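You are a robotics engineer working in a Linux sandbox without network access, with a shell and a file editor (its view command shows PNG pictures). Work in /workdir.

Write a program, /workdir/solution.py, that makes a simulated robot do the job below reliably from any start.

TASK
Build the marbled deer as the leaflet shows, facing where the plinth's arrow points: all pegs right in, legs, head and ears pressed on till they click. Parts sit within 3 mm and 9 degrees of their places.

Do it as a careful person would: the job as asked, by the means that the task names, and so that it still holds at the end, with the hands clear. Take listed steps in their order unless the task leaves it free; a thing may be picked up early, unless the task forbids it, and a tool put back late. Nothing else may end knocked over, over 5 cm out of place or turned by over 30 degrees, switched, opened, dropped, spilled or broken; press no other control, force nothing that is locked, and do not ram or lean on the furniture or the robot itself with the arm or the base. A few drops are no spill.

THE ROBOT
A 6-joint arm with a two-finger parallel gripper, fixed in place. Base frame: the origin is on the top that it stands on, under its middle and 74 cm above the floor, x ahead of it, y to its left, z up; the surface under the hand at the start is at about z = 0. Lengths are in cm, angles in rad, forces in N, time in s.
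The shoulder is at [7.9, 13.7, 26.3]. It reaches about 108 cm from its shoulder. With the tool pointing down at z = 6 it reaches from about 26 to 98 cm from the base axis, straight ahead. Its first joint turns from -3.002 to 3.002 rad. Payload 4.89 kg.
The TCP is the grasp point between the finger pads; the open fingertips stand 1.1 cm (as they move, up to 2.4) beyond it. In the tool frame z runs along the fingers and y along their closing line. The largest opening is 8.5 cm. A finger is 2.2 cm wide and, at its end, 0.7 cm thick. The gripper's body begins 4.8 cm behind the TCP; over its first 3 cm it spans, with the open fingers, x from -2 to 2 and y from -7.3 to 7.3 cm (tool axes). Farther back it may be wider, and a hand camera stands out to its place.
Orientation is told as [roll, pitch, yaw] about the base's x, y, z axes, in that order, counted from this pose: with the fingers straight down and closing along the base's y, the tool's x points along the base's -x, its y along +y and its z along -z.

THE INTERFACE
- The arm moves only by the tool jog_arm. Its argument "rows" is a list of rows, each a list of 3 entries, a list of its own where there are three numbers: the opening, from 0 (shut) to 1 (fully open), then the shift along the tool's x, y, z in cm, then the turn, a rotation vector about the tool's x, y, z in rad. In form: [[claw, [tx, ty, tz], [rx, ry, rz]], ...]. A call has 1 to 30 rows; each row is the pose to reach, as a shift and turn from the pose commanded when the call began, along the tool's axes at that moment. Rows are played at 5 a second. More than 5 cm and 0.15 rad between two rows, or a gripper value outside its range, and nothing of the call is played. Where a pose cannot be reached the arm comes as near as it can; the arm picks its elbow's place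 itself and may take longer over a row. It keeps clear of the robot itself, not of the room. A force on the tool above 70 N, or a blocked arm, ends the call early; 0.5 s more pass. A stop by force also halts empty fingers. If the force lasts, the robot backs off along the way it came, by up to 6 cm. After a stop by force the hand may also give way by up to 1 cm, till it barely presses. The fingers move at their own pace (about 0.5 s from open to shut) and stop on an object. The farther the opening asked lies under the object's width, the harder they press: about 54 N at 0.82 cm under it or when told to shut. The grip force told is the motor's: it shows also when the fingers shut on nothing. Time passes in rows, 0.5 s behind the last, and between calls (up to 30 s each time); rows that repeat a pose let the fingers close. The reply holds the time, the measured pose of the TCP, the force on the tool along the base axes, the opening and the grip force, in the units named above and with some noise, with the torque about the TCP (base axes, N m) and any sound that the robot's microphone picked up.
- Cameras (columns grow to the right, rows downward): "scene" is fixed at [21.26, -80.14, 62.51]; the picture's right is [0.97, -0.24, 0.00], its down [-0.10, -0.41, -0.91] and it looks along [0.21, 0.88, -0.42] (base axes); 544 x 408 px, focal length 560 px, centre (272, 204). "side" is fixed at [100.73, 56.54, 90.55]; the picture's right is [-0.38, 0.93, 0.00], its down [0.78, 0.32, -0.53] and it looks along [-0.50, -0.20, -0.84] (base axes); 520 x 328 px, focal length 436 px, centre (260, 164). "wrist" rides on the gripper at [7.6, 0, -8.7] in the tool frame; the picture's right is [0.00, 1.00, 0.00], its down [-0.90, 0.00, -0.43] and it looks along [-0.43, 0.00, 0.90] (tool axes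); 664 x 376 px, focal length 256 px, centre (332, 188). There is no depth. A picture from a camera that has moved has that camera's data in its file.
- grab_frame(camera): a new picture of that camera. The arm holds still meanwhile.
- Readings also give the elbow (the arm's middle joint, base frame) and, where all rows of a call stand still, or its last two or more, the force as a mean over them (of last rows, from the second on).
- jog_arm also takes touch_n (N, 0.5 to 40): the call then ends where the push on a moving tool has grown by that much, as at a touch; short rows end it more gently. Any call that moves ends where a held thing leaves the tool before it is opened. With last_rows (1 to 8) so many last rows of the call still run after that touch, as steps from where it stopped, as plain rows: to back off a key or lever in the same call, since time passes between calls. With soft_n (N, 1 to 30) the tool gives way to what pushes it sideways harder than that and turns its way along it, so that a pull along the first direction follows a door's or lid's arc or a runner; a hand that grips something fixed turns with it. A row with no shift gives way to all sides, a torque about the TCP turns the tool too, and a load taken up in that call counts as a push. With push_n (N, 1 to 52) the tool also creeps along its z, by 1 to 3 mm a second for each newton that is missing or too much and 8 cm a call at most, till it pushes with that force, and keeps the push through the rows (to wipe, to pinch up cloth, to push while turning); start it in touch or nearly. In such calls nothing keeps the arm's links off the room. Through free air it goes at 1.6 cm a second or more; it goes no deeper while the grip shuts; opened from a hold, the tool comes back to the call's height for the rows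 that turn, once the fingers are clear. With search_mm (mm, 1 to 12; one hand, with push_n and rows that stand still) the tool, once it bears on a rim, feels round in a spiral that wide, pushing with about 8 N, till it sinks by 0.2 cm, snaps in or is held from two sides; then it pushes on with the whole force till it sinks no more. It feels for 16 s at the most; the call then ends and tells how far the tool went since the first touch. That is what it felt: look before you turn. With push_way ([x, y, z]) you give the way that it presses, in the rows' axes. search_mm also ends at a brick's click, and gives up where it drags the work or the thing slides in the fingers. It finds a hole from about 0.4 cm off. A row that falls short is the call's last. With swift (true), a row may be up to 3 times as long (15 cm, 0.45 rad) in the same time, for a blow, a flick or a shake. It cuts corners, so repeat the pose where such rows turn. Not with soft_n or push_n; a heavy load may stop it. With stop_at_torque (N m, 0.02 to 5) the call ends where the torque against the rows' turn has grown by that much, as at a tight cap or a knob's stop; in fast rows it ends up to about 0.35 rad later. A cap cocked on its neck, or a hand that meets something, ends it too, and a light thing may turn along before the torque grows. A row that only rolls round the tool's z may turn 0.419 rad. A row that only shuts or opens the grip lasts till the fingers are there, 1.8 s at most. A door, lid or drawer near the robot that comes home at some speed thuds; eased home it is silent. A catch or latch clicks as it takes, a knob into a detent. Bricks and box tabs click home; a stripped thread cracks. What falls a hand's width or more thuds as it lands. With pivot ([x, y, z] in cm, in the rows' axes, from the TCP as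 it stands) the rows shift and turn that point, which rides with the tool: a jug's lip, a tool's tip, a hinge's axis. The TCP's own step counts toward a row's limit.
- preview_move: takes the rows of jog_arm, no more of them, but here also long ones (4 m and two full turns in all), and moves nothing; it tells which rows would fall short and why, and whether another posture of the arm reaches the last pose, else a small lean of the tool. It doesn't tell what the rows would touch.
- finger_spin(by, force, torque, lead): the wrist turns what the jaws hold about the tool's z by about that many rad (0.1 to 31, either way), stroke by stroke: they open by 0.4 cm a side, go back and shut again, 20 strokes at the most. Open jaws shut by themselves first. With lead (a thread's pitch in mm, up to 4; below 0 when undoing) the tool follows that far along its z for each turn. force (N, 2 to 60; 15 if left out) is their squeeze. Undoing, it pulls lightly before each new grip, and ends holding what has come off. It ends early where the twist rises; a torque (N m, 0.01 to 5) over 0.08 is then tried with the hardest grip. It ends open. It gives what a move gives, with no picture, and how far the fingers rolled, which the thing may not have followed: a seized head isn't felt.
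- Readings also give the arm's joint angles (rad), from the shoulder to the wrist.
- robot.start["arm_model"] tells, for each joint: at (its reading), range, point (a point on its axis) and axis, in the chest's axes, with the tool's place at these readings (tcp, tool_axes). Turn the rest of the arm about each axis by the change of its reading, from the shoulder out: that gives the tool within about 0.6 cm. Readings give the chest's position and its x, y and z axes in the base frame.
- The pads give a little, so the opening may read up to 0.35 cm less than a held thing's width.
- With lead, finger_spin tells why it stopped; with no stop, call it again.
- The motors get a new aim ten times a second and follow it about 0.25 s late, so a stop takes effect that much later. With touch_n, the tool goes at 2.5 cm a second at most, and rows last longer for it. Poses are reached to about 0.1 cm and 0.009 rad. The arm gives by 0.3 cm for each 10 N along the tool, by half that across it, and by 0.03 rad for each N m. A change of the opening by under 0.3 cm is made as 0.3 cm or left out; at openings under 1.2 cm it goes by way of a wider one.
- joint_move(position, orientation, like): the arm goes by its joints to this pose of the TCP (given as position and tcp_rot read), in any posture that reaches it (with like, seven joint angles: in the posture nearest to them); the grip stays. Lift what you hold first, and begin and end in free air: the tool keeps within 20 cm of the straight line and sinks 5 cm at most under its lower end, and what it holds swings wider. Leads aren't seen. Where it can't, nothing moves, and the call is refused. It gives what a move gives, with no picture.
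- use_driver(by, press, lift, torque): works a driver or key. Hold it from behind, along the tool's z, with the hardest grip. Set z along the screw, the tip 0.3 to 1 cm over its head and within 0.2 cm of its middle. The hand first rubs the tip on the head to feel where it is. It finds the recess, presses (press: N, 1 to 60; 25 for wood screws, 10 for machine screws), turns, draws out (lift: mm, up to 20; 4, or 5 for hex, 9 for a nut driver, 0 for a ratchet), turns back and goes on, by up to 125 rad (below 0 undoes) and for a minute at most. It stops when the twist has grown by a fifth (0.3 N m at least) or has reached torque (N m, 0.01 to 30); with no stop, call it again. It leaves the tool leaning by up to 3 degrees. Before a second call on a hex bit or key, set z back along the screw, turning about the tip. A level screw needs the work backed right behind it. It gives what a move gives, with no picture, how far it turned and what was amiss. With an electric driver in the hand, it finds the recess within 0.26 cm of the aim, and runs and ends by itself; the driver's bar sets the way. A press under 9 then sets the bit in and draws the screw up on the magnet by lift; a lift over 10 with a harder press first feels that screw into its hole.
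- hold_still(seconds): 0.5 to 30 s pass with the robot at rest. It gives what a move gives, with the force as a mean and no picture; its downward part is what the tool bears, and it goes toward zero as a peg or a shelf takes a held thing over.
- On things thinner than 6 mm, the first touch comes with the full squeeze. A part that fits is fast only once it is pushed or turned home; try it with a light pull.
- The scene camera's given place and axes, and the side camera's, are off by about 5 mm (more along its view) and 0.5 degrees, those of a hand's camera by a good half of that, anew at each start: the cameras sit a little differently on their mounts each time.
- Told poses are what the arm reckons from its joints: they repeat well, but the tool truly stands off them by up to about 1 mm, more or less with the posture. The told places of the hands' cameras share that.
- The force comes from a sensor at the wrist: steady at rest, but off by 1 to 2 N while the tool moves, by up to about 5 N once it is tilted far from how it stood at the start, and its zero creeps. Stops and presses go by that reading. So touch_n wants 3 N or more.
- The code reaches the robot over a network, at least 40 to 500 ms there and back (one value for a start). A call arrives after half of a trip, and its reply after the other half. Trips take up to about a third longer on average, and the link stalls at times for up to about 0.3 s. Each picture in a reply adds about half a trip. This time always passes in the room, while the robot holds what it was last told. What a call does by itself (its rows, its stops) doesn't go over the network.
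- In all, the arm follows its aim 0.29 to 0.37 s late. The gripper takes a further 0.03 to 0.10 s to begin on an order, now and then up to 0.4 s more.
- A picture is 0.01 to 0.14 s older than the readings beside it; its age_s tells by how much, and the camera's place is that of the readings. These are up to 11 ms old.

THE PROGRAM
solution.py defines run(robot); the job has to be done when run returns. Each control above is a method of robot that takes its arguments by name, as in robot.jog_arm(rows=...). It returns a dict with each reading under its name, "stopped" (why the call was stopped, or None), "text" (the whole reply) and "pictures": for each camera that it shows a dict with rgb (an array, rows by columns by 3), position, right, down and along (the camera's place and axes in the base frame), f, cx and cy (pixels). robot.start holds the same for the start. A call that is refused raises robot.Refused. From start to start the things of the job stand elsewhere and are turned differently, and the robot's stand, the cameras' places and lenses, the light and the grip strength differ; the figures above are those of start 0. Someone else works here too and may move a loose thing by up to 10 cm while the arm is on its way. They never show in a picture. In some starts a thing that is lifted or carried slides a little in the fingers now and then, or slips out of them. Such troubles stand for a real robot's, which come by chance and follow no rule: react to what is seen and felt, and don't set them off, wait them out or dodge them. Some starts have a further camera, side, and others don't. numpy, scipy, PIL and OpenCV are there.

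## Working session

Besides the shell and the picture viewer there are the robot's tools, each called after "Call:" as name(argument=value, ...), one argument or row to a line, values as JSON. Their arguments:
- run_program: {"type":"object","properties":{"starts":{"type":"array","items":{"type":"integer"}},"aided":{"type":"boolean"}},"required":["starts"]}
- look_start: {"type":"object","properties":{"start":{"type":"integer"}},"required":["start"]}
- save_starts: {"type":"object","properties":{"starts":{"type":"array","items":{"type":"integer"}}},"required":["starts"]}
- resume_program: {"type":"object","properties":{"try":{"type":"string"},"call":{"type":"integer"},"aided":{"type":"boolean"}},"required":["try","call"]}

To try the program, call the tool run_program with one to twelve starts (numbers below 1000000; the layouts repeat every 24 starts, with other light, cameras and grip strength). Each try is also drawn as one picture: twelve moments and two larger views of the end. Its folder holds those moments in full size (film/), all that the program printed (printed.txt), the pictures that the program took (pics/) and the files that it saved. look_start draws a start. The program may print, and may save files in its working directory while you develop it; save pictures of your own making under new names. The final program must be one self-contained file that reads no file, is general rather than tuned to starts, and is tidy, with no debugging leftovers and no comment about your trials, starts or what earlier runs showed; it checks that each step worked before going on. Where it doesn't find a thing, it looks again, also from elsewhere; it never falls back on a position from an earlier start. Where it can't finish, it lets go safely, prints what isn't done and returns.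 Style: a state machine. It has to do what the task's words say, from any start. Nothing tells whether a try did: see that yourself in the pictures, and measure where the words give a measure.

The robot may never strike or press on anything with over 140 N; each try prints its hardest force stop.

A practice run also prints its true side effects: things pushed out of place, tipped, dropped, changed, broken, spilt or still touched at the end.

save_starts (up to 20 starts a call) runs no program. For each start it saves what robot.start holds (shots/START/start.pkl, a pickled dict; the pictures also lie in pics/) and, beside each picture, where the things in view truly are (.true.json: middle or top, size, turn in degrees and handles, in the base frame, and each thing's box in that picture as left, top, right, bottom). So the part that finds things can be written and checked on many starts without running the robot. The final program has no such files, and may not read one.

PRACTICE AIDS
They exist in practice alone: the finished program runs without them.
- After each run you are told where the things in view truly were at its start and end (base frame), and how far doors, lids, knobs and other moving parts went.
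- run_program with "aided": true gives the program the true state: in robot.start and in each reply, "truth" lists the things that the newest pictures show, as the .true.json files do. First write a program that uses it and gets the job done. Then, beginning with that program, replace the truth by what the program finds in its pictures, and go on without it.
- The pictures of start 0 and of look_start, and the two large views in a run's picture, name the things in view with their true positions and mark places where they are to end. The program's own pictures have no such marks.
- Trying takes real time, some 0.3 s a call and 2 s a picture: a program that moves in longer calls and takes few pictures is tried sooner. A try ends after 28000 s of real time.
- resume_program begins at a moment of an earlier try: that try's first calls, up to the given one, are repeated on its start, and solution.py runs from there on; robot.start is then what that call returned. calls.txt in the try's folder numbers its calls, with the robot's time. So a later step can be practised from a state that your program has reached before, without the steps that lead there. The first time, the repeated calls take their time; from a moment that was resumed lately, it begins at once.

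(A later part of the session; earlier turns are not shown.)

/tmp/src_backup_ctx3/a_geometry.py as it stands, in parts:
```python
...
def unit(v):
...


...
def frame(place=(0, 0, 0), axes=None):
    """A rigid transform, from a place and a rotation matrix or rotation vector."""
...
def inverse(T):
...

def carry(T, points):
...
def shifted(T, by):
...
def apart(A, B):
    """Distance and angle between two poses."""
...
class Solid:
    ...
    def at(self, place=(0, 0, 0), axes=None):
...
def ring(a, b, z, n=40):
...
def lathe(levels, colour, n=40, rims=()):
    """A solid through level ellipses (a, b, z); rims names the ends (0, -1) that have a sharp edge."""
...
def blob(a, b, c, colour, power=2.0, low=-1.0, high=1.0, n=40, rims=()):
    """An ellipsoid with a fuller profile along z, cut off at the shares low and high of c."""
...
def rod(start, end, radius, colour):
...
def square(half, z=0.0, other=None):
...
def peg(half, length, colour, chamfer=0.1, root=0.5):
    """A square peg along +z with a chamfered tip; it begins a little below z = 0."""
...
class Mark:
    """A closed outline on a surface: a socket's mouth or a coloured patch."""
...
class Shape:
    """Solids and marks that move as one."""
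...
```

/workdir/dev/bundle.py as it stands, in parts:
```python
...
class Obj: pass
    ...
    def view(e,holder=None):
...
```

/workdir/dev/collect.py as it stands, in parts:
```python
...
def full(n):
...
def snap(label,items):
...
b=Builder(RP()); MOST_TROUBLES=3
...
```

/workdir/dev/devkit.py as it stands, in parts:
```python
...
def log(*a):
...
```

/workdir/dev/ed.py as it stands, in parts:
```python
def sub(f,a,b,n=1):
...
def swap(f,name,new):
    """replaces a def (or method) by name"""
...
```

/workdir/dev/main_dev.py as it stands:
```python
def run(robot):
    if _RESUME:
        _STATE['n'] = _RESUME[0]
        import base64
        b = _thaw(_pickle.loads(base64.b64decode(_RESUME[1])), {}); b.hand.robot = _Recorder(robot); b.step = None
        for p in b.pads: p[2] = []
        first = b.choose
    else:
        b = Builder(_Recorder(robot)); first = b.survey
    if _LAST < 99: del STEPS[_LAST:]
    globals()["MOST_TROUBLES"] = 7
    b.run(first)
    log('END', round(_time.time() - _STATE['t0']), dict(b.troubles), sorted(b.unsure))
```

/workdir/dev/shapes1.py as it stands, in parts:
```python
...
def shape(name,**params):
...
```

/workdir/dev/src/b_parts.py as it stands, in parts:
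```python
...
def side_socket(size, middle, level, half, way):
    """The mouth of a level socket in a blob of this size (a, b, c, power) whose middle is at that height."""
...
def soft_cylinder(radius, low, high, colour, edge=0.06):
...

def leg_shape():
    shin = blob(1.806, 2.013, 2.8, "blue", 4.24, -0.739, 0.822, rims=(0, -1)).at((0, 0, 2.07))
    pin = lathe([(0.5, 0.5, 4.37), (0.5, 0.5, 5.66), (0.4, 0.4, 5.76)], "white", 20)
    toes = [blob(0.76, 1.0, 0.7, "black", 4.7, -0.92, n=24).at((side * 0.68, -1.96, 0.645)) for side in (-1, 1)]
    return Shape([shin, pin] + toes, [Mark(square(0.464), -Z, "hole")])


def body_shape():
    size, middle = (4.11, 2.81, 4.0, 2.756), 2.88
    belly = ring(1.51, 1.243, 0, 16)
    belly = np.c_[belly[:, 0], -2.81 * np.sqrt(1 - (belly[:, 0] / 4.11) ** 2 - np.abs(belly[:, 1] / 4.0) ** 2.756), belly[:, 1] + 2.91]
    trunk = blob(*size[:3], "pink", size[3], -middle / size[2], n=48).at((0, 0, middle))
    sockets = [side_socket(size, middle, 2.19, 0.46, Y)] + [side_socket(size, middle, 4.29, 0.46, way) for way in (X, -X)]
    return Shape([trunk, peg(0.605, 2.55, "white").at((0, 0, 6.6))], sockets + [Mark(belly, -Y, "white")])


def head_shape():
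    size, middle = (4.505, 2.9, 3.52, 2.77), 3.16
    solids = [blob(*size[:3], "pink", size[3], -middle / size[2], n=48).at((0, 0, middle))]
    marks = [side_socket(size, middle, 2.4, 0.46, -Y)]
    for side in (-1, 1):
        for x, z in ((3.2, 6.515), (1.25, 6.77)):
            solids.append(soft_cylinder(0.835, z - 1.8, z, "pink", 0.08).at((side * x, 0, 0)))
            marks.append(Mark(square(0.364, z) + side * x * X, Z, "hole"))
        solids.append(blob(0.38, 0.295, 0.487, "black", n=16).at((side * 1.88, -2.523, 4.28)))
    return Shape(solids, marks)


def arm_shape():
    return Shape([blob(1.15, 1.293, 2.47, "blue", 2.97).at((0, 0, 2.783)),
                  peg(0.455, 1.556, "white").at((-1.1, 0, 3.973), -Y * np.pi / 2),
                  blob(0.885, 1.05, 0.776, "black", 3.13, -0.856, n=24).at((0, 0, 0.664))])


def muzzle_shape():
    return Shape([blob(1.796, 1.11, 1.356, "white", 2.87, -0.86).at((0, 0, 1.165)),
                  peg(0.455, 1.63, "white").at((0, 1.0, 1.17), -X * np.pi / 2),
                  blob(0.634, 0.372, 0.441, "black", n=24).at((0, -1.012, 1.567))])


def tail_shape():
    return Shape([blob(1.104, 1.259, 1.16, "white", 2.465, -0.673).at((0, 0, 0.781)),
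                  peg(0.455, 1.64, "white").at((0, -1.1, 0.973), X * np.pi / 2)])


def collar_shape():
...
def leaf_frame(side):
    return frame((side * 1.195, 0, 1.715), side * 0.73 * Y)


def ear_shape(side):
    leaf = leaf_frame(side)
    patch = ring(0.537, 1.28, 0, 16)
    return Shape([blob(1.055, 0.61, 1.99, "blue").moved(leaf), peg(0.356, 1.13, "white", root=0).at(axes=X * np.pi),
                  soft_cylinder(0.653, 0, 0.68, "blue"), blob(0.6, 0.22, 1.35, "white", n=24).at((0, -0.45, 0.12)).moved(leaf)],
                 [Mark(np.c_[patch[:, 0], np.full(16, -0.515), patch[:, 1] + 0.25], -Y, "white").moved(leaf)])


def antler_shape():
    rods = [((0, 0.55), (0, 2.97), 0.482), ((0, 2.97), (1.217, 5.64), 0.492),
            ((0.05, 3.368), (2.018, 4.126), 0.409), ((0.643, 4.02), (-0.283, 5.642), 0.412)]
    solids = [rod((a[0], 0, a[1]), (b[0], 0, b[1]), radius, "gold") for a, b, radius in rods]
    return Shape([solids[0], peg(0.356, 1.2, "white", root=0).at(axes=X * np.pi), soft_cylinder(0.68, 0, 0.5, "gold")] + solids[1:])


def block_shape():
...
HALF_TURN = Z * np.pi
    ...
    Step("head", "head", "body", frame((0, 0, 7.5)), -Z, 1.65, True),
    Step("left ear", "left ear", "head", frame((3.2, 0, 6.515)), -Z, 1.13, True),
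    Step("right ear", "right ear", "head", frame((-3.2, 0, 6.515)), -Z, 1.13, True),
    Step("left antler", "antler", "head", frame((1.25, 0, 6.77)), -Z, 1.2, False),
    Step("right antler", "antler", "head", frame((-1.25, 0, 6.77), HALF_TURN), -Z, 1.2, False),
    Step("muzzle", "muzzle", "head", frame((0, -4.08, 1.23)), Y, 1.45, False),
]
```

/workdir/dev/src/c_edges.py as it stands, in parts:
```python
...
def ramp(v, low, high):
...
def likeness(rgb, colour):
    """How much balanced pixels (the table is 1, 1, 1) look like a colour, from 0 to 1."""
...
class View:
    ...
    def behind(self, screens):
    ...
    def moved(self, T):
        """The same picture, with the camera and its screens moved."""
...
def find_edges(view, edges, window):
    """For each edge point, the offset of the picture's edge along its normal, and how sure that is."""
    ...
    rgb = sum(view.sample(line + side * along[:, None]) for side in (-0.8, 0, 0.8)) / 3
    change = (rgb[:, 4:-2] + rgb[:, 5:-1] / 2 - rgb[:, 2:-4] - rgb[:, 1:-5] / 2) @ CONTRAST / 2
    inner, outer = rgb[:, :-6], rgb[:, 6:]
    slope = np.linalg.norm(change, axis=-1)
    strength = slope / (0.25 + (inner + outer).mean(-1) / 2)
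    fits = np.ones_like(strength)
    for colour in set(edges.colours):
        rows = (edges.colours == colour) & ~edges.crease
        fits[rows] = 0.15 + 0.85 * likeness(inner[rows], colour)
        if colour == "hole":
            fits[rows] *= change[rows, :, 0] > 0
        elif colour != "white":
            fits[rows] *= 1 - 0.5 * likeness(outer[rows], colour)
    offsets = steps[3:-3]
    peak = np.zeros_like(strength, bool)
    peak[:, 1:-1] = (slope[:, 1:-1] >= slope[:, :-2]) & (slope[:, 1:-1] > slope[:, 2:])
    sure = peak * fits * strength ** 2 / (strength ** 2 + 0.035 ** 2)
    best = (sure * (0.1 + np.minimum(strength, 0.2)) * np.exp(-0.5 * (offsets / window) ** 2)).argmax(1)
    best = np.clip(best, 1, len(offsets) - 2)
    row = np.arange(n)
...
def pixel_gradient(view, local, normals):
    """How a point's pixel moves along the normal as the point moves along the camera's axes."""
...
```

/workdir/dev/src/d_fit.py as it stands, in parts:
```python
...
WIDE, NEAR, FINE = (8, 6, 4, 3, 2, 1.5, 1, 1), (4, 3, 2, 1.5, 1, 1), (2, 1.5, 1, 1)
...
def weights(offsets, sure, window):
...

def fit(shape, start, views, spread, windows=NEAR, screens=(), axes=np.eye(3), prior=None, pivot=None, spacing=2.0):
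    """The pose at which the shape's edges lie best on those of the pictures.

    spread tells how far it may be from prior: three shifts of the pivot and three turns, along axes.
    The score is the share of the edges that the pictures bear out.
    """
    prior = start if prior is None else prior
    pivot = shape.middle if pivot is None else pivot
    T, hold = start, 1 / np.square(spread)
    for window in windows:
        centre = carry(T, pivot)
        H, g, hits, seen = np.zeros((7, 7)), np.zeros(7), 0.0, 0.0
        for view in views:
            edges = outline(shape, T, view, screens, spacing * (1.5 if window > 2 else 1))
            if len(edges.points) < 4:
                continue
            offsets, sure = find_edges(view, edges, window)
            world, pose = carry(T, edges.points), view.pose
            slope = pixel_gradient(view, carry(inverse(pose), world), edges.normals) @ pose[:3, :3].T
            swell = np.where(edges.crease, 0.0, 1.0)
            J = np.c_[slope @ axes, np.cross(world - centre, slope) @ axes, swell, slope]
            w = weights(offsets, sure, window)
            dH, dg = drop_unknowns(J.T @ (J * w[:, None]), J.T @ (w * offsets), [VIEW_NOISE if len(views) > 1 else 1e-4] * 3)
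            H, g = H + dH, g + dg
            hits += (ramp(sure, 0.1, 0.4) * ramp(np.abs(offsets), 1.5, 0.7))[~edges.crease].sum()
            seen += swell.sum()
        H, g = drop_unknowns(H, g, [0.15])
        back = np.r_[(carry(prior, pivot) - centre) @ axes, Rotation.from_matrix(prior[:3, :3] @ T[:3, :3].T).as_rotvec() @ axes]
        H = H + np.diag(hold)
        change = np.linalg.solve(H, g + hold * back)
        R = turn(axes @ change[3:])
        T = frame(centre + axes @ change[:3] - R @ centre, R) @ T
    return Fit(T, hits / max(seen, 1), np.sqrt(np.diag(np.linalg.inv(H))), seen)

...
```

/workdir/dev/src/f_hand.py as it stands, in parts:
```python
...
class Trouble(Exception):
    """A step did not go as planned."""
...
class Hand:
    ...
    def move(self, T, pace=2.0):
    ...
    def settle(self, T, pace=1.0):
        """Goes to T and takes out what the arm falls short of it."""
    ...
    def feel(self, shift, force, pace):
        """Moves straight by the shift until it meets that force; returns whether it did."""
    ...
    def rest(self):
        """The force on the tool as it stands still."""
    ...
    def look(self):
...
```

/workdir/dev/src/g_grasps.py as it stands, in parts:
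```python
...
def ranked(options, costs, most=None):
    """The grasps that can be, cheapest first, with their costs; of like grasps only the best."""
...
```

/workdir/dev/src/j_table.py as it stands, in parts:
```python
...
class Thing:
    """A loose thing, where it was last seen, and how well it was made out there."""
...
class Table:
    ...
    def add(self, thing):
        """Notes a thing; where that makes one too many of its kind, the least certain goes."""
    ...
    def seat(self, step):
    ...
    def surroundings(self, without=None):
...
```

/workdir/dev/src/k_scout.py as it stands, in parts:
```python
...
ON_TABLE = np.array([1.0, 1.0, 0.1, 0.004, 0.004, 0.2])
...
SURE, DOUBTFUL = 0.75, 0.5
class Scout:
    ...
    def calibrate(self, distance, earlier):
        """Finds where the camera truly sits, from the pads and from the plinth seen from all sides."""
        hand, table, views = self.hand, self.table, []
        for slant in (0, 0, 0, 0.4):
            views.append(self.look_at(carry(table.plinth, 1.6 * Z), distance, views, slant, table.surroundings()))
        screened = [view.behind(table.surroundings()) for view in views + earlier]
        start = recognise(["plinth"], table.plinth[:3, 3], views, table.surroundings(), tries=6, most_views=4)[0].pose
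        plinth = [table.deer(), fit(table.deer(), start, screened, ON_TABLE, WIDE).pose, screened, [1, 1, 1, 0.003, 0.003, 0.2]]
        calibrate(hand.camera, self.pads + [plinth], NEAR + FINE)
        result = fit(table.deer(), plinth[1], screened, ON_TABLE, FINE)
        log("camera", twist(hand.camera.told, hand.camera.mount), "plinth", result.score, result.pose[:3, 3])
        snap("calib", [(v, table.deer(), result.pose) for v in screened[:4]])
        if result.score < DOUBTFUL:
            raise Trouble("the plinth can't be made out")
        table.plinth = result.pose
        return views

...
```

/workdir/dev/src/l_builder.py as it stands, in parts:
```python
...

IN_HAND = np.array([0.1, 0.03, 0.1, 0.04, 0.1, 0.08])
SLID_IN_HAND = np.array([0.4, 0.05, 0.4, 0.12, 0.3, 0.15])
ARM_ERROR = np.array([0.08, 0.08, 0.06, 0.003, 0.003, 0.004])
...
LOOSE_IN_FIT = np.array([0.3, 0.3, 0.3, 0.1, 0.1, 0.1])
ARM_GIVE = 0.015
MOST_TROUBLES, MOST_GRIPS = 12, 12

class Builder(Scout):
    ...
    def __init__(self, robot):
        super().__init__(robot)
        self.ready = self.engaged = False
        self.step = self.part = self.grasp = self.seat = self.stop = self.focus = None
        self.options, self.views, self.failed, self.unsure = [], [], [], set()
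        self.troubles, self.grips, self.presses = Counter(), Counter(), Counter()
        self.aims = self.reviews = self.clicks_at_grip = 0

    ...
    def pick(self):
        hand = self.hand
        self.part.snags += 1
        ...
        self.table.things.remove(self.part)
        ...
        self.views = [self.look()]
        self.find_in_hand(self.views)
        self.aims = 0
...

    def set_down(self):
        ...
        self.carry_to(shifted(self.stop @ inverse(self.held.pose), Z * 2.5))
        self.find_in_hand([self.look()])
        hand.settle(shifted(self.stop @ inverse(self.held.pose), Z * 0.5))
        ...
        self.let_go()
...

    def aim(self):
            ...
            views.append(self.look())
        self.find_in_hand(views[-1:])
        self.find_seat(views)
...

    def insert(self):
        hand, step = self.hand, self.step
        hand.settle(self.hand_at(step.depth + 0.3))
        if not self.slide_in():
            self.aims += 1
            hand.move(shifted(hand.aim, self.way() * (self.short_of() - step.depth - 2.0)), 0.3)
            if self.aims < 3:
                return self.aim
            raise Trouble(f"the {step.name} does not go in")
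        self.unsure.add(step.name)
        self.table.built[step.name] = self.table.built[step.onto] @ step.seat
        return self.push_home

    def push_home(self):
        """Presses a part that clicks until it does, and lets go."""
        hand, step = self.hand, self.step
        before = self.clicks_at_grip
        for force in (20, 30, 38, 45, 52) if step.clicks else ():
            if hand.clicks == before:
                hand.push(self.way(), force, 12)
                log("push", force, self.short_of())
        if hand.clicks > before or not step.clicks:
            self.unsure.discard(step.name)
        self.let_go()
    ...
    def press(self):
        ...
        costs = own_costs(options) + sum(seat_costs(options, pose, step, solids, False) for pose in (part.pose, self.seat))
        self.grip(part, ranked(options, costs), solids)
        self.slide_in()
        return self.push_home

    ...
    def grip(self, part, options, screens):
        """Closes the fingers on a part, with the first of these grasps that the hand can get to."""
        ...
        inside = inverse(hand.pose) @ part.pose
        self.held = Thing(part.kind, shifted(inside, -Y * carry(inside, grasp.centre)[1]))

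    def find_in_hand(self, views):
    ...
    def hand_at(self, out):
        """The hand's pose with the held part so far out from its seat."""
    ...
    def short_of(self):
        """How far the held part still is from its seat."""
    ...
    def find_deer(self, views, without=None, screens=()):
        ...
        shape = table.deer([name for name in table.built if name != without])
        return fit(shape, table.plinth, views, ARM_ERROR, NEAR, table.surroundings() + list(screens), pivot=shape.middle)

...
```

```bash
cd /workdir/dev; cp -r src /workdir/dev/src_020; cat > /tmp/e1.py <<'EOF'
from ed import *
swap('b','leg_shape','''
def leg_shape():
    shin = blob(1.816, 2.024, 2.885, "blue", 4.09, -0.713, 0.809, rims=(0, -1)).at((0, 0, 2.057))
    pin = lathe([(0.505, 0.505, 4.37), (0.505, 0.505, 5.665), (0.405, 0.405, 5.765)], "white", 20)
    toes = [blob(0.761, 1.017, 0.833, "black", 3.18, -0.712, n=24).at((side * 0.689, -1.948, 0.6)) for side in (-1, 1)]
    return Shape([shin, pin] + toes, [Mark(square(0.458), -Z, "hole")])
''')
swap('b','body_shape','''
def body_shape():
    size, middle = (4.105, 2.817, 4.028, 2.79), 2.88
    belly = ring(1.516, 1.258, 0, 16)
    belly = np.c_[belly[:, 0], -size[1] * np.sqrt(1 - (belly[:, 0] / size[0]) ** 2 - np.abs(belly[:, 1] / size[2]) ** size[3]), belly[:, 1] + middle]
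    trunk = blob(*size[:3], "pink", size[3], -middle / size[2], n=48).at((0, 0, middle))
    sockets = [side_socket(size, middle, 2.2, 0.458, Y)] + [side_socket(size, middle, 4.293, 0.458, way) for way in (X, -X)]
    return Shape([trunk, peg(0.605, 2.565, "white").at((0, 0, 6.6))], sockets + [Mark(belly, -Y, "white")])
''')
swap('b','head_shape','''
def head_shape():
    size, middle = (4.517, 2.912, 3.541, 2.754), 3.144
    solids = [blob(*size[:3], "pink", size[3], -middle / size[2], n=48).at((0, 0, middle))]
    marks = [side_socket(size, middle, 2.552, 0.456, -Y)]
    for side in (-1, 1):
        for x, z in ((3.21, 6.518), (1.254, 6.773)):
            solids.append(soft_cylinder(0.848, z - 1.8, z, "pink", 0.09).at((side * x, 0, 0)))
            marks.append(Mark(square(0.36, z) + side * x * X, Z, "hole"))
        solids.append(blob(0.353, 0.256, 0.472, "black", n=16).at((side * 1.903, -2.565, 4.266)))
    return Shape(solids, marks)
''')
swap('b','arm_shape','''
def arm_shape():
    return Shape([blob(1.162, 1.312, 2.511, "blue", 2.872).at((0, 0, 2.765)),
                  peg(0.458, 1.58, "white").at((-1.1, 0, 3.974), -Y * np.pi / 2),
                  blob(0.899, 1.059, 0.8, "black", 2.99, -0.864, n=24).at((0, 0, 0.691))])
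''')
swap('b','muzzle_shape','''
def muzzle_shape():
    return Shape([blob(1.822, 1.126, 1.366, "white", 2.79, -0.858).at((0, 0, 1.172)),
                  peg(0.46, 1.623, "white").at((0, 1.0, 1.15), -X * np.pi / 2),
                  blob(0.633, 0.355, 0.494, "black", n=24).at((0, -1.012, 1.557))])
''')
swap('b','tail_shape','''
def tail_shape():
    return Shape([blob(1.116, 1.27, 1.148, "white", 2.5, -0.699).at((0, 0, 0.802)),
                  peg(0.46, 1.66, "white").at((0, -1.1, 0.985), X * np.pi / 2)])
''')
sub('b','frame((side * 1.195, 0, 1.715), side * 0.73 * Y)','frame((side * 1.188, 0, 1.73), side * 0.728 * Y)')
swap('b','ear_shape','''
def ear_shape(side):
    leaf = leaf_frame(side)
    patch = ring(0.533, 1.295, 0, 16)
    return Shape([blob(1.057, 0.611, 2.003, "blue").moved(leaf), peg(0.358, 1.14, "white", root=0).at(axes=X * np.pi),
                  soft_cylinder(0.664, 0, 0.667, "blue"), blob(0.599, 0.211, 1.342, "white", n=24).at((0, -0.426, 0.111)).moved(leaf)],
                 [Mark(np.c_[patch[:, 0], np.full(16, -0.5), patch[:, 1] + 0.262], -Y, "white").moved(leaf)])
''')
swap('b','antler_shape','''
def antler_shape():
    rods = [((0, 0.55), (0, 2.949), 0.469), ((0, 2.949), (1.218, 5.642), 0.475),
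            ((0.061, 3.377), (2.013, 4.128), 0.394), ((0.637, 4.031), (-0.277, 5.636), 0.398)]
    solids = [rod((a[0], 0, a[1]), (b[0], 0, b[1]), radius, "gold") for a, b, radius in rods]
    return Shape([solids[0], peg(0.35, 1.14, "gold", root=0).at(axes=X * np.pi), soft_cylinder(0.669, 0, 0.46, "gold", 0.02)] + solids[1:])
''')
sub('b','frame((3.2, 0, 6.515)), -Z, 1.13','frame((3.21, 0, 6.518)), -Z, 1.14')
sub('b','frame((-3.2, 0, 6.515)), -Z, 1.13','frame((-3.21, 0, 6.518)), -Z, 1.14')
sub('b','frame((1.25, 0, 6.77)), -Z, 1.2','frame((1.254, 0, 6.773)), -Z, 1.14')
sub('b','frame((-1.25, 0, 6.77), HALF_TURN), -Z, 1.2','frame((-1.254, 0, 6.773), HALF_TURN), -Z, 1.14')
sub('b','frame((0, -4.08, 1.23)), Y, 1.45','frame((0, -4.08, 1.4)), Y, 1.45')
# gold
sub('c','''        fits[rows] = 0.15 + 0.85 * likeness(inner[rows], colour)
''','''        fits[rows] = 0.15 + 0.85 * likeness(inner[rows], colour)
        if colour == "gold":
            fits[rows] = np.maximum(fits[rows], 0.7 * likeness(inner[rows], "black"))
''')
# slack
sub('d','prior=None, pivot=None, spacing=2.0):','prior=None, pivot=None, spacing=2.0, slack=0.0):')
sub('d','''    The score is the share of the edges that the pictures bear out.
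''','''    The score is the share of the edges that the pictures bear out; slack is how far the shape itself may be off.
''')
sub('d','''            offsets, sure = find_edges(view, edges, window)
            world, pose = carry(T, edges.points), view.pose
            slope = pixel_gradient(view, carry(inverse(pose), world), edges.normals) @ pose[:3, :3].T
            swell = np.where(edges.crease, 0.0, 1.0)
            J = np.c_[slope @ axes, np.cross(world - centre, slope) @ axes, swell, slope]
            w = weights(offsets, sure, window)
''','''            world, pose = carry(T, edges.points), view.pose
            local = carry(inverse(pose), world)
            loose = np.maximum(slack * view.f / local[:, 2], 1)
            offsets, sure = find_edges(view, edges, max(window, loose.mean()))
            slope = pixel_gradient(view, local, edges.normals) @ pose[:3, :3].T
            swell = np.where(edges.crease, 0.0, 1.0)
            J = np.c_[slope @ axes, np.cross(world - centre, slope) @ axes, swell, slope]
            w = weights(offsets / loose, sure, window) / loose ** 2
''')
sub('d','ramp(np.abs(offsets), 1.5, 0.7))[~edges.crease]','ramp(np.abs(offsets) / loose, 1.5, 0.7))[~edges.crease]')
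sub('l','table.surroundings() + list(screens), pivot=shape.middle)','table.surroundings() + list(screens), slack=0.07)')
# plinth level
sub('k','''        plinth = [table.deer(), fit(table.deer(), start, screened, ON_TABLE, WIDE).pose, screened, [1, 1, 1, 0.003, 0.003, 0.2]]
''','''        start = fit(table.deer(), start, screened, ON_TABLE, WIDE).pose
        plinth = [table.deer(), shifted(start, -Z * start[2, 3]), screened, [1, 1, 0.004, 0.003, 0.003, 0.2]]
''')
# in hand
sub('l','''IN_HAND = np.array([0.1, 0.03, 0.1, 0.04, 0.1, 0.08])
''','''AS_GRIPPED = np.array([0.025, 0.025, 0.025, 0.03, 0.015, 0.04])
IN_HAND = np.array([0.1, 0.03, 0.1, 0.04, 0.1, 0.08])
''')
sub('l','''        self.held = Thing(part.kind, shifted(inside, -Y * carry(inside, grasp.centre)[1]))
''','''        self.gripped = shifted(inside, -Y * carry(inside, grasp.centre)[1])
        self.held = Thing(part.kind, self.gripped)
''')
sub('l','self.step = self.part = self.grasp = self.seat','self.step = self.part = self.grasp = self.gripped = self.seat')
swap('l','find_in_hand','''
    def find_in_hand(self, view):
        """Measures how the part sits in the fingers: much as it was gripped, unless it is seen to have slid."""
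        held, pivot = self.held, self.grasp.centre
        deer = self.table.deer([name for name in self.table.built if name != self.step.name]).moved(self.table.plinth)
        views = [view.bare.behind(deer.moved(inverse(view.holder)).solids)]
        if not self.hand.holds:
            raise Trouble(f"the {held.kind} is no longer in the fingers")
        best = fit(held.shape, self.gripped, views, AS_GRIPPED, NEAR + FINE, pivot=pivot)
        slid = fit(held.shape, best.pose, views, IN_HAND, NEAR + FINE, prior=self.gripped, pivot=pivot)
        if slid.score < 0.85:
            moves = [frame(way * by) for way in (X, Z) for by in (-0.5, 0, 0.5)][1:] + [frame(axes=Y * by) for by in (-0.3, 0.3)]
            far = max((fit(held.shape, move @ self.gripped, views, SLID_IN_HAND, WIDE, pivot=pivot) for move in moves), key=lambda other: other.score)
            slid = far if far.score > slid.score + (0.05 if slid.score < 0.6 else 0.12) else slid
        shift, angle = apart(self.gripped @ frame(pivot), best.pose @ frame(pivot))
        log("in hand", best.score, slid.score, *[np.r_[carry(T, pivot) - carry(self.gripped, pivot), Rotation.from_matrix(T[:3, :3] @ self.gripped[:3, :3].T).as_rotvec()].round(2) for T in (best.pose, slid.pose)])
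        if slid.score > best.score + (-0.02 if shift > 0.13 or angle > 0.1 else 0.1):
            log("SLID")
            best, self.gripped = slid, slid.pose
        snap("inhand", [(views[-1], held.shape, best.pose)])
        if best.score < DOUBTFUL - 0.1:
            raise Trouble(f"the {held.kind} can't be made out in the fingers")
        held.pose = best.pose
''')
sub('l','self.find_in_hand(self.views)','self.find_in_hand(self.views[0])')
sub('l','self.find_in_hand([self.look()])','self.find_in_hand(self.look())')
sub('l','self.find_in_hand(views[-1:])','self.find_in_hand(views[-1])',2)
swap('l','insert','''
    def insert(self):
        """Feels for the socket, where it was seen and then round about, and slides the part in."""
        hand, step = self.hand, self.step
        hand.settle(self.hand_at(step.depth + 0.35))
        rim = self.slide_in()
        for shift in self.probes(rim - step.depth):
            if self.short_of() < rim - ENTERED:
                break
            hand.move(shifted(hand.aim, self.way() * (self.short_of() - rim - 0.3)), 0.3)
            hand.settle(shifted(self.hand_at(rim + 0.3), shift))
            log("probe", shift @ self.seat[:3, :3])
            self.slide_in(rim)
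        if self.short_of() > (rim - ENTERED if step.clicks else step.depth / 2):
            self.aims += 1
            hand.move(shifted(hand.aim, self.way() * (self.short_of() - step.depth - 2.0)), 0.3)
            if self.aims < 3:
                return self.aim
            raise Trouble(f"the {step.name} does not go in")
        self.unsure.add(step.name)
        self.table.built[step.name] = self.table.built[step.onto] @ step.seat
        return self.push_home
''')
swap('l','slide_in','''
    def probes(self, early):
        """Shifts at which to feel for a socket whose rim was met that early, likeliest first: a picture tells least along its line of sight."""
        hand, way = self.hand, self.way()
        sight = hand.pose[:3, :3] @ unit(self.held.place - hand.camera.mount[:3, 3])
        doubt = np.linalg.inv(0.08 ** 2 * np.eye(3) + 0.15 ** 2 * np.outer(sight, sight))
        across = self.seat[:3, :3].T[np.abs(self.step.way) < 0.5]
        shifts = [0.16 * np.array(cell) @ across for cell in itertools.product(range(-3, 4), repeat=2) if any(cell)]
        return sorted(shifts, key=lambda shift: (way * early - shift) @ doubt @ (way * early - shift))[:MOST_PROBES]

    def slide_in(self, rim=None):
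        """Feels the held part along its way, harder while it seems to go in; returns how far from the seat the socket's rim lies."""
        hand, step, way = self.hand, self.step, self.way()
        free, near = hand.rest(), 0.35 if step.clicks else 0.12
        for force in (4, 7, 10, 13) if way[2] < -0.5 else (3.5, 5, 6.5, 8):
            hand.feel(way * max((self.hand_at(-0.25) - hand.aim)[:3, 3] @ way, 0.1), force, 0.08)
            felt, short = hand.rest() - free, self.short_of()
            rim = rim or max(short, step.depth - 0.1)
            log("touch", force, short, felt @ self.seat[:3, :3])
            if short < near or hand.clicks > self.clicks_at_grip or force > 4 and short > rim - 0.05:
                break
            aside = felt - way * (felt @ way)
            hand.move(shifted(hand.aim, np.clip(GIVE * aside, -0.1, 0.1)))
        return rim
''')
sub('l','ARM_GIVE = 0.015\nMOST_TROUBLES, MOST_GRIPS = 12, 12','GIVE, ENTERED = 0.025, 0.22\nMOST_TROUBLES, MOST_GRIPS, MOST_PROBES = 12, 12, 14')
sub('l','''        self.grip(part, ranked(options, costs), solids)
        self.slide_in()''','''        self.grip(part, ranked(options, costs), solids)
        self.slide_in(step.depth)''')
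EOF
python3 /tmp/e1.py && python3 build.py dev; cat collect.py; grep -n "fit(" src/h_recognise.py src/i_survey.py | head
```

```text
"""collect.py RUN : replays a run with its own solution.py and stores what snap() was given"""
import sys,pickle,os,cv2,numpy as np,glob
run=sys.argv[1]; d=f'/workdir/runs/{run}'; os.makedirs('/tmp/c_'+run,exist_ok=True); os.chdir('/tmp/c_'+run)
exec(open(d+'/solution.py').read())
R={}
with open(d+'/replies.pkl','rb') as f:
    while True:
        try: r=pickle.load(f); R[r[0]]=r
        except EOFError: break
def full(n):
    r=dict(R[n][3]); r['pictures']={c:dict(p,rgb=cv2.imdecode(p['rgb'],1)) for c,p in r['pictures'].items()}; return r
class RP:
    start=full(0)
    def __getattr__(s,name):
        def call(**kw):
            _STATE['n']+=1; n=_STATE['n']
            if n not in R or R[n][1]!=name: done(f'diverged at {n}')
            return full(n)
        return call
_init=View.__init__
def init(s,*a,**k): _init(s,*a,**k); s.n=_STATE['n']
View.__init__=init
OUT=[]
def snap(label,items):
    for it in items:
        v,shape,T=it[:3]; kind=[k for k,s in SHAPES.items() if s is shape]
        if kind and v.camera is b.hand.camera:
            eye=v.pose[:3,3]; c=carry(T,shape.middle); scr=[s for s in list(v.screens)+list(it[3] if len(it)>3 else ()) if segment_gap(s.middle[None,None],eye[None],c[None])[0,0]<s.radius+shape.radius+1]
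            OUT.append(dict(label=label,at=_STATE['n'],n=v.n,kind=kind[0],T=T,holder=v.holder,screens=[(s.points[:1],s.faces,s.offsets,s.middle,s.radius) for s in scr]))
def keep(*a): pass
def done(why):
    pickle.dump((OUT,b.hand.camera.told,b.hand.camera.mount),open(d+'/snaps.pkl','wb')); print(run,why,len(OUT)); os._exit(0)
b=Builder(RP()); MOST_TROUBLES=3
b.run(b.survey); done('end')
src/h_recognise.py:165:        return fit(shape, T, views, ANYHOW, windows, screens)
src/h_recognise.py:167:        return fit(shape, T, views, STANDING, windows, screens, prior=frame((T[0, 3], T[1, 3], 0), Z * heading(T[:3, 0])))
src/h_recognise.py:168:    return fit(shape, T, views, LYING, windows, screens)
src/i_survey.py:67:    fits = [fit(SHAPES["leaflet"], foot @ frame((x, 9.84, 0)), views, [3, 3, 0.1, 0.003, 0.003, 0.03], WIDE, spacing=4) for x in (-4, 0, 4)]Traceback (most recent call last):
  File "/tmp/e1.py", line 1, in <module>
    from ed import *
ModuleNotFoundError: No module named 'ed'
```

```bash
cd /workdir/dev; export PYTHONPATH=/workdir/dev; python3 /tmp/e1.py && python3 build.py dev; sed -n 1,233p src/h_recognise.py
```

```text
2494 lines
# ---------------------------------------------------------------- recognising parts

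MAIN_COLOUR = {kind: shape.solids[0].colour for kind, shape in SHAPES.items()}
LYING = np.array([1.0, 1.0, 0.25, 0.1, 0.1, 0.5])
STANDING = np.array([1.0, 1.0, 0.12, 0.006, 0.006, 0.5])
ANYHOW = np.array([1.0, 1.0, 1.0, 0.4, 0.4, 0.5])


def levelled(down):
    """The least turn that makes this direction point down."""
    axis = np.cross(down, -Z)
    size = np.linalg.norm(axis)
    return turn((axis / size if size > 1e-6 else X) * np.arctan2(size, -down[2]))


def spread_directions(n):
    z = 1 - (2 * np.arange(n) + 1) / n
    angle = np.arange(n) * np.pi * (3 - np.sqrt(5))
    return np.c_[np.sqrt(1 - z * z) * np.cos(angle), np.sqrt(1 - z * z) * np.sin(angle), z]


DOWNS = np.r_[[-Z], spread_directions(1500)]
BETWEEN = np.arccos(np.clip(DOWNS @ DOWNS.T, -1, 1))


def underside(kind, T):
    """The height of a thing's lowest point."""
    return T[2, 3] + (SHAPES[kind].points @ T[2, :3]).min()


def on_table(kind, R, level=0.0):
    """The pose in which a part so turned rests on the table, with its middle over the origin."""
    shape = SHAPES[kind]
    middle = R @ shape.middle
    return frame((-middle[0], -middle[1], level - (shape.points @ R[2]).min()), R)


@lru_cache(None)
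def settling(kind):
    """Which of DOWNS, in a part's axes, point down when it is at rest; and into which of those rests it topples from each."""
    shape = SHAPES[kind]
    bulk = [np.prod(np.ptp(solid.points, axis=0)) for solid in shape.solids]
    height = ((shape.points - np.average([solid.middle for solid in shape.solids], 0, bulk)) @ DOWNS.T).max(0)
    ends = np.where(BETWEEN < 0.16, height, np.inf).argmin(1)
    for _ in range(6):
        ends = ends[ends]
    found = [] if "ear" in kind or kind == "antler" else [0]
    for end in sorted(set(ends), key=lambda end: height[end]):
        found += [end] * all(BETWEEN[end, other] > 0.4 for other in found)
    return found, BETWEEN[np.ix_(ends, found)].argmin(1)


@lru_cache(None)
def resting_poses(kind):
    """The poses in which a part can lie or stand on the table, upright first if it can stand."""
    return [on_table(kind, levelled(down)) for down in DOWNS[[0] if kind in ("plinth", "block") else settling(kind)[0]]]


def paint(shape, T, view, corner, size, scale=1.0):
    """A picture of the shape's colours (numbered by PAINTS, 0 for none) in a window of the view."""
    image = np.zeros(size[::-1], np.uint8)
    C = inverse(view.pose) @ T
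    eye = inverse(C)[:3, 3]
    layers = [(np.linalg.norm(s.middle - eye), s.points[::1 + len(s.points) // 200 * 2], s.colour) for s in shape.solids]
    layers += [(0, m.points, m.colour) for m in shape.marks if unit(eye - m.points.mean(0)) @ m.normal > 0.3]
    for _, points, colour in sorted(layers, key=lambda layer: -layer[0]):
        hull = cv2.convexHull(((view.pixels(carry(C, points)) - corner) * scale * 16).clip(-1e6, 1e6).astype(np.int32))
        cv2.fillConvexPoly(image, hull, PAINTS.index(colour), cv2.LINE_8, 4)
    return image


PAINTS = ["none", "blue", "pink", "teal", "gold", "wood", "white", "black", "hole", "gap"]


def is_support(solid):
    """Whether it is the plinth's disc or a part of the block, on which a part may come to lie."""
    return solid.colour in ("wood", "black") and 6 < solid.radius < 13


def grain(image, faint):
    """The strength and direction of a picture's edges, as two layers that match where edges run alike."""
    image = cv2.GaussianBlur(image, (0, 0), 0.7).reshape(image.shape[:2] + (-1,))
    dy, dx = np.gradient(image, axis=(0, 1))
    layers = np.dstack([(dx * dx - dy * dy).sum(-1), (2 * dx * dy).sum(-1)])
    return layers / ((dx * dx + dy * dy).sum(-1, keepdims=True) + faint ** 2)


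def painted_grain(image):
    return grain(np.dstack([image > 0, image > PAINTS.index("white")]).astype(np.float32), 0.2)


class Patch:
    """A square of a view round a place, with how much each pixel speaks for each paint."""

    def __init__(self, view, place, radius, screens):
        self.view, eye = view, view.pose[:3, 3]
        depth = max((place - eye) @ view.pose[:3, 2], 3.0)
        half = radius * view.f * np.linalg.norm(place - eye) / depth ** 2
        self.scale = min(1.0, 40 / half)
        self.corner = view.project(place) - half
        self.size = (int(2 * half * self.scale) + 1,) * 2
        pixels = self.corner + np.stack(np.meshgrid(*map(np.arange, self.size)), -1) / self.scale
        rgb = view.sample(pixels)
        rays = unit(view.rays(pixels.reshape(-1, 2)))
        hit = first_hit([s for s in screens if not is_support(s)] + view.screens, eye, rays, 0.1).reshape(self.size)
        self.open = view.inside(pixels) & (hit > np.linalg.norm(place - eye))
        self.free = view.inside(pixels) & np.isinf(hit)
        plain = self.free & (likeness(rgb, "white") > 0.5)
        ground = np.median(rgb[plain].mean(-1)) if plain.sum() > 20 else 1.0
        light = rgb.mean(-1) / ground
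        self.like = {colour: likeness(rgb, colour) for colour in PAINTS[1:6]}
        coloured = np.max(list(self.like.values()), 0)
        self.like["white"] = likeness(rgb, "white") * (0.35 + 0.65 * ramp(light, 1.02, 1.22))
        self.like["black"] = ramp(light, 0.75, 0.45) * (1 - coloured)
        self.like["hole"] = ramp(rgb[..., 1] / ground, 0.7, 0.4)
        self.like["gap"] = 1 - self.like["teal"] / 2
        self.votes = np.array([0 * light] + [(self.like[colour] - 0.4) * self.open for colour in PAINTS[1:]], np.float32)
        self.grain = cv2.GaussianBlur(grain((rgb @ CONTRAST / ground).astype(np.float32), 0.025) * self.open[..., None], (0, 0), 0.8)

    def paint(self, shape, T):
        return paint(shape, T, self.view, self.corner, self.size, self.scale)

    def slide(self, shape, T):
        """Slides the shape across the view to where its colours fit best."""
        image = self.paint(shape, T)
        rows, columns = np.nonzero(image)
        if len(rows) < 6:
            return T
        top, left = max(rows.min() - 2, 0), max(columns.min() - 2, 0)
        image = image[top:rows.max() + 3, left:columns.max() + 3]
        total = sum(cv2.matchTemplate(self.votes[k], (image == k).astype(np.float32), cv2.TM_CCORR) for k in np.unique(image) if k)
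        column, row = cv2.minMaxLoc(total + cv2.matchTemplate(self.grain, painted_grain(image), cv2.TM_CCORR))[3]
        middle = carry(T, shape.middle)
        moved = self.view.on_level(self.view.project(middle) + np.array([column - left, row - top]) / self.scale, middle[2])
        return shifted(T, moved - middle)

    def gain(self, shape, T):
        image = self.paint(shape, T)
        lines = painted_grain(image)
        return np.take_along_axis(self.votes, image[None].astype(int), 0).sum() + (self.grain * lines).sum() - 0.25 * (lines ** 2).sum()

    def agreement(self, shape, T):
        """How well the shape's colours are there, and nothing of its main colour is left over round it."""
        image = self.paint(shape, T)
        inside = (image > 0) & self.open
        found = np.take_along_axis(self.votes, image[None].astype(int), 0)[0][inside] + 0.4
        width = max(3, int(0.25 * np.sqrt((image > 0).sum())))
        grow = [cv2.dilate(image, np.ones((2 * n + 1,) * 2, np.uint8)) > 0 for n in (1, width)]
        left = ramp(self.like[shape.solids[0].colour], 0.4, 1.0)[grow[1] & ~grow[0] & self.free].sum()
        return found.sum(), len(found) + left, inside.sum() / max((image > 0).sum(), 1)


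Match = namedtuple("Match", "kind pose score")


def judge(kind, result, patches):
    agreed, area, shown = np.transpose([patch.agreement(SHAPES[kind], result.pose) for patch in patches])
    return Match(kind, result.pose, result.score * np.sqrt(agreed.sum() / max(area.sum(), 1)) * ramp(shown.sum(), 0.2, 0.8))


def refine(kind, T, views, screens, windows=NEAR):
    """Fits a loose thing; one that is about to rest on the table is held to that."""
    shape = SHAPES[kind]
    if abs(underside(kind, T)) > 0.3:
        return fit(shape, T, views, ANYHOW, windows, screens)
    if T[2, 2] > 0.99 and abs(T[2, 3]) < 0.3:
        return fit(shape, T, views, STANDING, windows, screens, prior=frame((T[0, 3], T[1, 3], 0), Z * heading(T[:3, 0])))
    return fit(shape, T, views, LYING, windows, screens)


def best_patches(place, radius, views, screens, count):
    """Patches round a place from the views that show it best, each from another side."""
    ball = place + 0.4 * radius * np.array([0 * X, X, -X, Y, -Y, Z])
    sights = np.array([place - view.pose[:3, 3] for view in views])
    worth = np.array([view.shows(ball, [s for s in screens if not is_support(s)]).mean() ** 2 for view in views]) / np.linalg.norm(sights, axis=1)
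    patches = []
    while len(patches) < count and worth.max() > 0:
        patches.append(Patch(views[worth.argmax()], place, radius, screens))
        worth = worth * ramp(unit(sights) @ unit(sights[worth.argmax()]), 0.995, 0.9)
    return patches


def crossing(eyes, points):
    """The point nearest to the lines from the eyes through the points."""
    across = [np.eye(3) - np.outer(way, way) for way in unit(np.subtract(points, eyes))]
    return np.linalg.solve(sum(across) + 1e-3 * np.eye(3), sum(a @ p for a, p in zip(across, points)) + 1e-3 * points[0])


def tumbled(kind):
    """Poses of a thing that is raised off the table and turned anyhow."""
    return [on_table(kind, levelled(down), 1.0) for down in spread_directions(40)]


def raised(kind):
    return [on_table(kind, np.eye(3), 1.0)] + [shifted(rest, Z * 1.6) for rest in resting_poses(kind)[:3]]


def guesses(kind, place, patches, rests):
    """Poses of a thing near a place, with how well they fit the patches."""
    shape = SHAPES[kind]
    for rest, angle in itertools.product(rests(kind), np.radians(np.arange(0, 360, 20 if rests is tumbled else 15))):
        T = patches[0].slide(shape, frame(place * [1, 1, 0], Z * angle) @ rest)
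        if rests is not resting_poses:
            middles = [carry(other, shape.middle) for other in (T, patches[1].slide(shape, T))]
            T = shifted(T, crossing([patch.view.pose[:3, 3] for patch in patches[:2]], middles) - middles[0])
        if underside(kind, T) > -0.5:
            yield sum(patch.gain(shape, T) for patch in patches) * (1.1 if T[2, 2] > 0.99 else 1), kind, T


def merit(match):
    """A match's score, with a little more for standing upright, as things mostly do."""
    return match.score + 0.05 * (match.pose[2, 2] > 0.99)


def differ(one, other):
    return one.kind != other.kind or apart(one.pose, other.pose)[1] > 0.5


def recognise(kinds, place, views, screens, rests=resting_poses, tries=10, most_views=3, hints=()):
    """The things and poses that best explain what the views show at a place, best first."""
    patches = best_patches(place, max(SHAPES[kind].radius for kind in kinds) + 2.0, views, screens, most_views)
    if len(patches) < 2:
        return []
    views, chosen = [patch.view for patch in patches], [(hint.kind, hint.pose) for hint in hints]
    for gain, kind, T in sorted((g for kind in kinds for g in guesses(kind, place, patches, rests)), key=lambda guess: -guess[0]):
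        alike = [other for name, other in chosen[len(hints):] if name == kind]
        if len(alike) < tries and len(chosen) < 2 * tries and all(apart(T, other)[1] > 0.45 for other in alike):
            chosen.append((kind, T))
    rough = []
    for match in sorted((judge(kind, refine(kind, T, views, screens, (4, 3, 2, 1.5)), patches) for kind, T in chosen), key=merit, reverse=True):
        if len(rough) < 4 and sum(not differ(match, other) for other in rough) < 2:
            rough.append(match)
    return sorted((judge(m.kind, refine(m.kind, m.pose, views, screens, (3,) + FINE), patches) for m in rough), key=merit, reverse=True)
```

Call:
run_program(
  starts=[73,76,77,78],
)

```text
start 73: the program ran to its end; ended at 1618 s after 596 calls; force stops 0; side effects: none; picture: runs/021_start73/film.png
truly, at the start (base frame, cm): deer plinth middle [22.4, 62.4, 1.6], turned 90.0 degrees; deer body middle [19.4, 49.3, 4.6], turned 74.0 degrees; bell collar middle [28.0, 28.4, 0.6], turned -9.0 degrees; deer antler middle [15.9, 82.3, 4.3], turned 91.0 degrees; deer arm middle [41.5, 74.5, 2.7], turned -78.0 degrees; deer antler middle [15.8, 86.8, 4.3], turned -89.0 degrees; deer arm middle [33.0, 85.3, 2.7], turned -46.0 degrees; deer muzzle middle [40.7, 65.5, 1.3], turned -9.0 degrees; deer tail middle [8.7, 51.1, 1.0], turned -121.0 degrees; deer leg middle [34.6, 54.7, 1.6], turned -30.0 degrees; deer leg middle [34.2, 44.4, 1.6], turned -94.0 degrees; deer head middle [16.7, 29.3, 3.4], turned -168.0 degrees; deer ear middle [11.8, 67.3, 0.5], turned -86.0 degrees; deer ear middle [-4.8, 95.1, 0.5], turned 20.0 degrees; leaflet middle [-8.6, 60.5, 13.3], turned 82.0 degrees
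truly, at the end (base frame, cm): deer plinth middle [22.4, 62.4, 1.6], turned 90.0 degrees; deer body middle [22.5, 62.4, 10.6], turned 91.0 degrees; bell collar middle [22.9, 62.5, 13.2], turned 91.0 degrees; deer antler middle [15.9, 82.3, 4.3], turned 91.0 degrees; deer arm middle [22.4, 66.9, 8.9], turned 91.0 degrees; deer antler middle [15.8, 86.8, 4.3], turned -89.0 degrees; deer arm middle [22.4, 58.0, 8.9], turned -90.0 degrees; deer muzzle middle [40.7, 65.5, 1.3], turned -9.0 degrees; deer tail middle [19.1, 62.4, 8.1], turned 90.0 degrees; deer leg middle [22.9, 64.5, 4.5], turned 89.0 degrees; deer leg middle [22.9, 60.3, 4.5], turned 89.0 degrees; deer head middle [22.4, 62.4, 16.9], turned 90.0 degrees; deer ear middle [11.8, 67.3, 0.5], turned -86.0 degrees; deer ear middle [11.3, 90.0, 0.5], turned -55.0 degrees
left ear: the part slipped out of the fingers
left ear: the fingers did not close on the left ear as they should
left ear: the fingers did not close on the left ear as they should
left ear: the fingers did not close on the left ear as they should
left ear: the fingers did not close on the left ear as they should
left ear: the fingers did not close on the left ear as they should
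left ear: the part slipped out of the fingers
Not done: left ear, right ear, left antler, right antler, muzzle

start 76: the program ran to its end; ended at 1261 s after 600 calls; force stops 0; side effects: none; picture: runs/021_start76/film.png
truly, at the start (base frame, cm): deer plinth middle [17.6, 55.7, 1.6], turned 114.0 degrees; deer body middle [21.0, 20.6, 4.6], turned -28.0 degrees; bell collar middle [33.9, 44.7, 0.6], turned 147.0 degrees; deer antler middle [13.2, 79.1, 4.3], turned 81.0 degrees; deer arm middle [-12.5, 89.8, 2.7], turned -1.0 degrees; deer antler middle [14.0, 83.6, 4.3], turned -99.0 degrees; deer arm middle [35.9, 62.4, 2.7], turned -39.0 degrees; deer muzzle middle [35.5, 55.7, 1.3], turned 94.0 degrees; deer tail middle [-3.3, 80.4, 1.0], turned -147.0 degrees; deer leg middle [12.9, 39.9, 1.6], turned 90.0 degrees; deer leg middle [20.7, 30.1, 1.6], turned -136.0 degrees; deer head middle [4.4, 40.8, 3.4], turned -94.0 degrees; deer ear middle [2.9, 59.5, 0.5], turned 3.0 degrees; deer ear middle [11.9, 90.3, 0.5], turned -42.0 degrees
truly, at the end (base frame, cm): deer plinth middle [17.6, 55.7, 1.6], turned 114.0 degrees; deer body middle [17.7, 55.7, 10.6], turned 113.0 degrees; bell collar middle [18.1, 55.9, 13.2], turned 113.0 degrees; deer antler middle [16.8, 57.5, 22.6], turned 113.0 degrees; deer arm middle [19.5, 51.6, 8.9], turned -66.0 degrees; deer antler middle [18.4, 53.8, 22.6], turned -68.0 degrees; deer arm middle [15.9, 59.8, 8.9], turned 113.0 degrees; deer muzzle middle [20.7, 57.0, 16.1], turned 114.0 degrees; deer tail middle [14.6, 54.4, 8.1], turned 113.0 degrees; deer leg middle [17.2, 57.8, 4.5], turned 113.0 degrees; deer leg middle [18.9, 54.0, 4.5], turned 113.0 degrees; deer head middle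 [17.6, 55.7, 16.9], turned 112.0 degrees; deer ear middle [19.2, 51.8, 21.1], turned 112.0 degrees; deer ear middle [16.0, 59.6, 21.2], turned 114.0 degrees; leaflet middle [-12.6, 47.8, 13.3], turned 83.0 degrees
The deer is built.

start 77: the program ran to its end; ended at 1122 s after 488 calls; force stops 0; side effects: none; picture: runs/021_start77/film.png
truly, at the start (base frame, cm): deer plinth middle [38.2, -49.1, 1.6], turned -40.0 degrees; deer body middle [26.9, -33.8, 4.6], turned -176.0 degrees; bell collar middle [0.8, -38.9, 0.6], turned -131.0 degrees; deer antler middle [59.9, -60.2, 4.3], turned -48.0 degrees; deer arm middle [48.9, -37.4, 2.7], turned -56.0 degrees; deer antler middle [63.0, -63.6, 4.3], turned 132.0 degrees; deer arm middle [31.1, -64.6, 2.7], turned -95.0 degrees; deer muzzle middle [35.9, -26.6, 1.3], turned -178.0 degrees; deer tail middle [55.1, -77.2, 1.0], turned 156.0 degrees; deer leg middle [20.1, -51.9, 1.6], turned 92.0 degrees; deer leg middle [11.6, -41.3, 1.6], turned 118.0 degrees; deer head middle [19.3, -21.2, 3.4], turned 115.0 degrees; deer ear middle [54.9, -43.3, 0.5], turned -39.0 degrees; deer ear middle [70.3, -66.7, 0.5], turned 170.0 degrees
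truly, at the end (base frame, cm): deer plinth middle [38.2, -49.1, 1.6], turned -40.0 degrees; deer body middle [38.1, -49.2, 10.6], turned -40.0 degrees; bell collar middle [0.8, -38.9, 0.6], turned -131.0 degrees; deer antler middle [59.9, -60.2, 4.3], turned -48.0 degrees; deer arm middle [41.5, -52.0, 8.9], turned -42.0 degrees; deer antler middle [63.0, -63.6, 4.3], turned 132.0 degrees; deer arm middle [34.8, -46.2, 8.9], turned 139.0 degrees; deer muzzle middle [35.9, -26.6, 1.3], turned -178.0 degrees; deer tail middle [40.2, -46.6, 8.1], turned -40.0 degrees; deer leg middle [39.5, -50.8, 4.5], turned -40.0 degrees; deer leg middle [36.3, -48.1, 4.5], turned -41.0 degrees; deer head middle [19.3, -21.2, 3.4], turned 115.0 degrees; deer ear middle [54.9, -43.3, 0.5], turned -39.0 degrees; deer ear middle [70.3, -66.7, 0.5], turned 170.0 degrees
body: the body is no longer where it was
collar: the fingers met something on their way round the collar
collar: a move was cut short: out of reach
collar: a move was cut short: out of reach
collar: a move was cut short: out of reach
collar: a move was cut short: out of reach
collar: a move was cut short: out of reach
collar: a move was cut short: out of reach
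Not done: collar, head, left ear, right ear, left antler, right antler, muzzle

start 78: the program ran to its end; ended at 2281 s after 1265 calls; force stops 0; side effects: none; picture: runs/021_start78/film.png
truly, at the start (base frame, cm): deer plinth middle [43.0, 33.5, 1.6], turned 43.0 degrees; deer body middle [25.5, 29.1, 4.6], turned -66.0 degrees; bell collar middle [33.4, -0.4, 0.6], turned 3.0 degrees; deer antler middle [56.1, 52.7, 4.3], turned 28.0 degrees; deer arm middle [52.3, 72.8, 2.7], turned -86.0 degrees; deer antler middle [60.1, 54.8, 4.3], turned -152.0 degrees; deer arm middle [63.1, 34.4, 2.7], turned 95.0 degrees; deer muzzle middle [56.8, 20.3, 1.3], turned -114.0 degrees; deer tail middle [29.8, 39.7, 1.0], turned -131.0 degrees; deer leg middle [39.0, 14.9, 1.6], turned -22.0 degrees; deer leg middle [34.0, 23.5, 1.6], turned -43.0 degrees; deer head middle [17.1, 21.0, 3.4], turned 146.0 degrees; deer ear middle [41.1, 45.8, 0.5], turned 156.0 degrees; deer ear middle [45.4, 65.0, 0.5], turned 15.0 degrees; leaflet middle [19.5, 52.2, 13.3], turned 52.0 degrees; parts block middle [59.7, 50.9, 1.2], turned 28.0 degrees
truly, at the end (base frame, cm): deer plinth middle [43.0, 33.5, 1.6], turned 43.0 degrees; deer body middle [43.1, 33.4, 10.6], turned 43.0 degrees; bell collar middle [43.4, 33.1, 13.2], turned 44.0 degrees; deer antler middle [44.4, 34.9, 22.6], turned 46.0 degrees; deer arm middle [39.8, 30.4, 8.9], turned -137.0 degrees; deer antler middle [41.7, 32.1, 22.6], turned -134.0 degrees; deer arm middle [46.3, 36.6, 8.9], turned 43.0 degrees; deer muzzle middle [45.4, 31.2, 16.1], turned 46.0 degrees; deer tail middle [40.8, 35.9, 8.1], turned 44.0 degrees; deer leg middle [44.9, 34.6, 4.5], turned 43.0 degrees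; deer leg middle [41.9, 31.7, 4.5], turned 47.0 degrees; deer head middle [43.1, 33.5, 16.9], turned 46.0 degrees; deer ear middle [40.2, 30.4, 21.1], turned 48.0 degrees; deer ear middle [46.0, 36.6, 21.1], turned 46.0 degrees; leaflet middle [19.5, 52.2, 13.3], turned 52.0 degrees
left leg: the leg is no longer where it was
head: the fingers met something on their way round the head
right antler: the right antler does not go in
muzzle: the part slipped out of the fingers
The deer is built.
```

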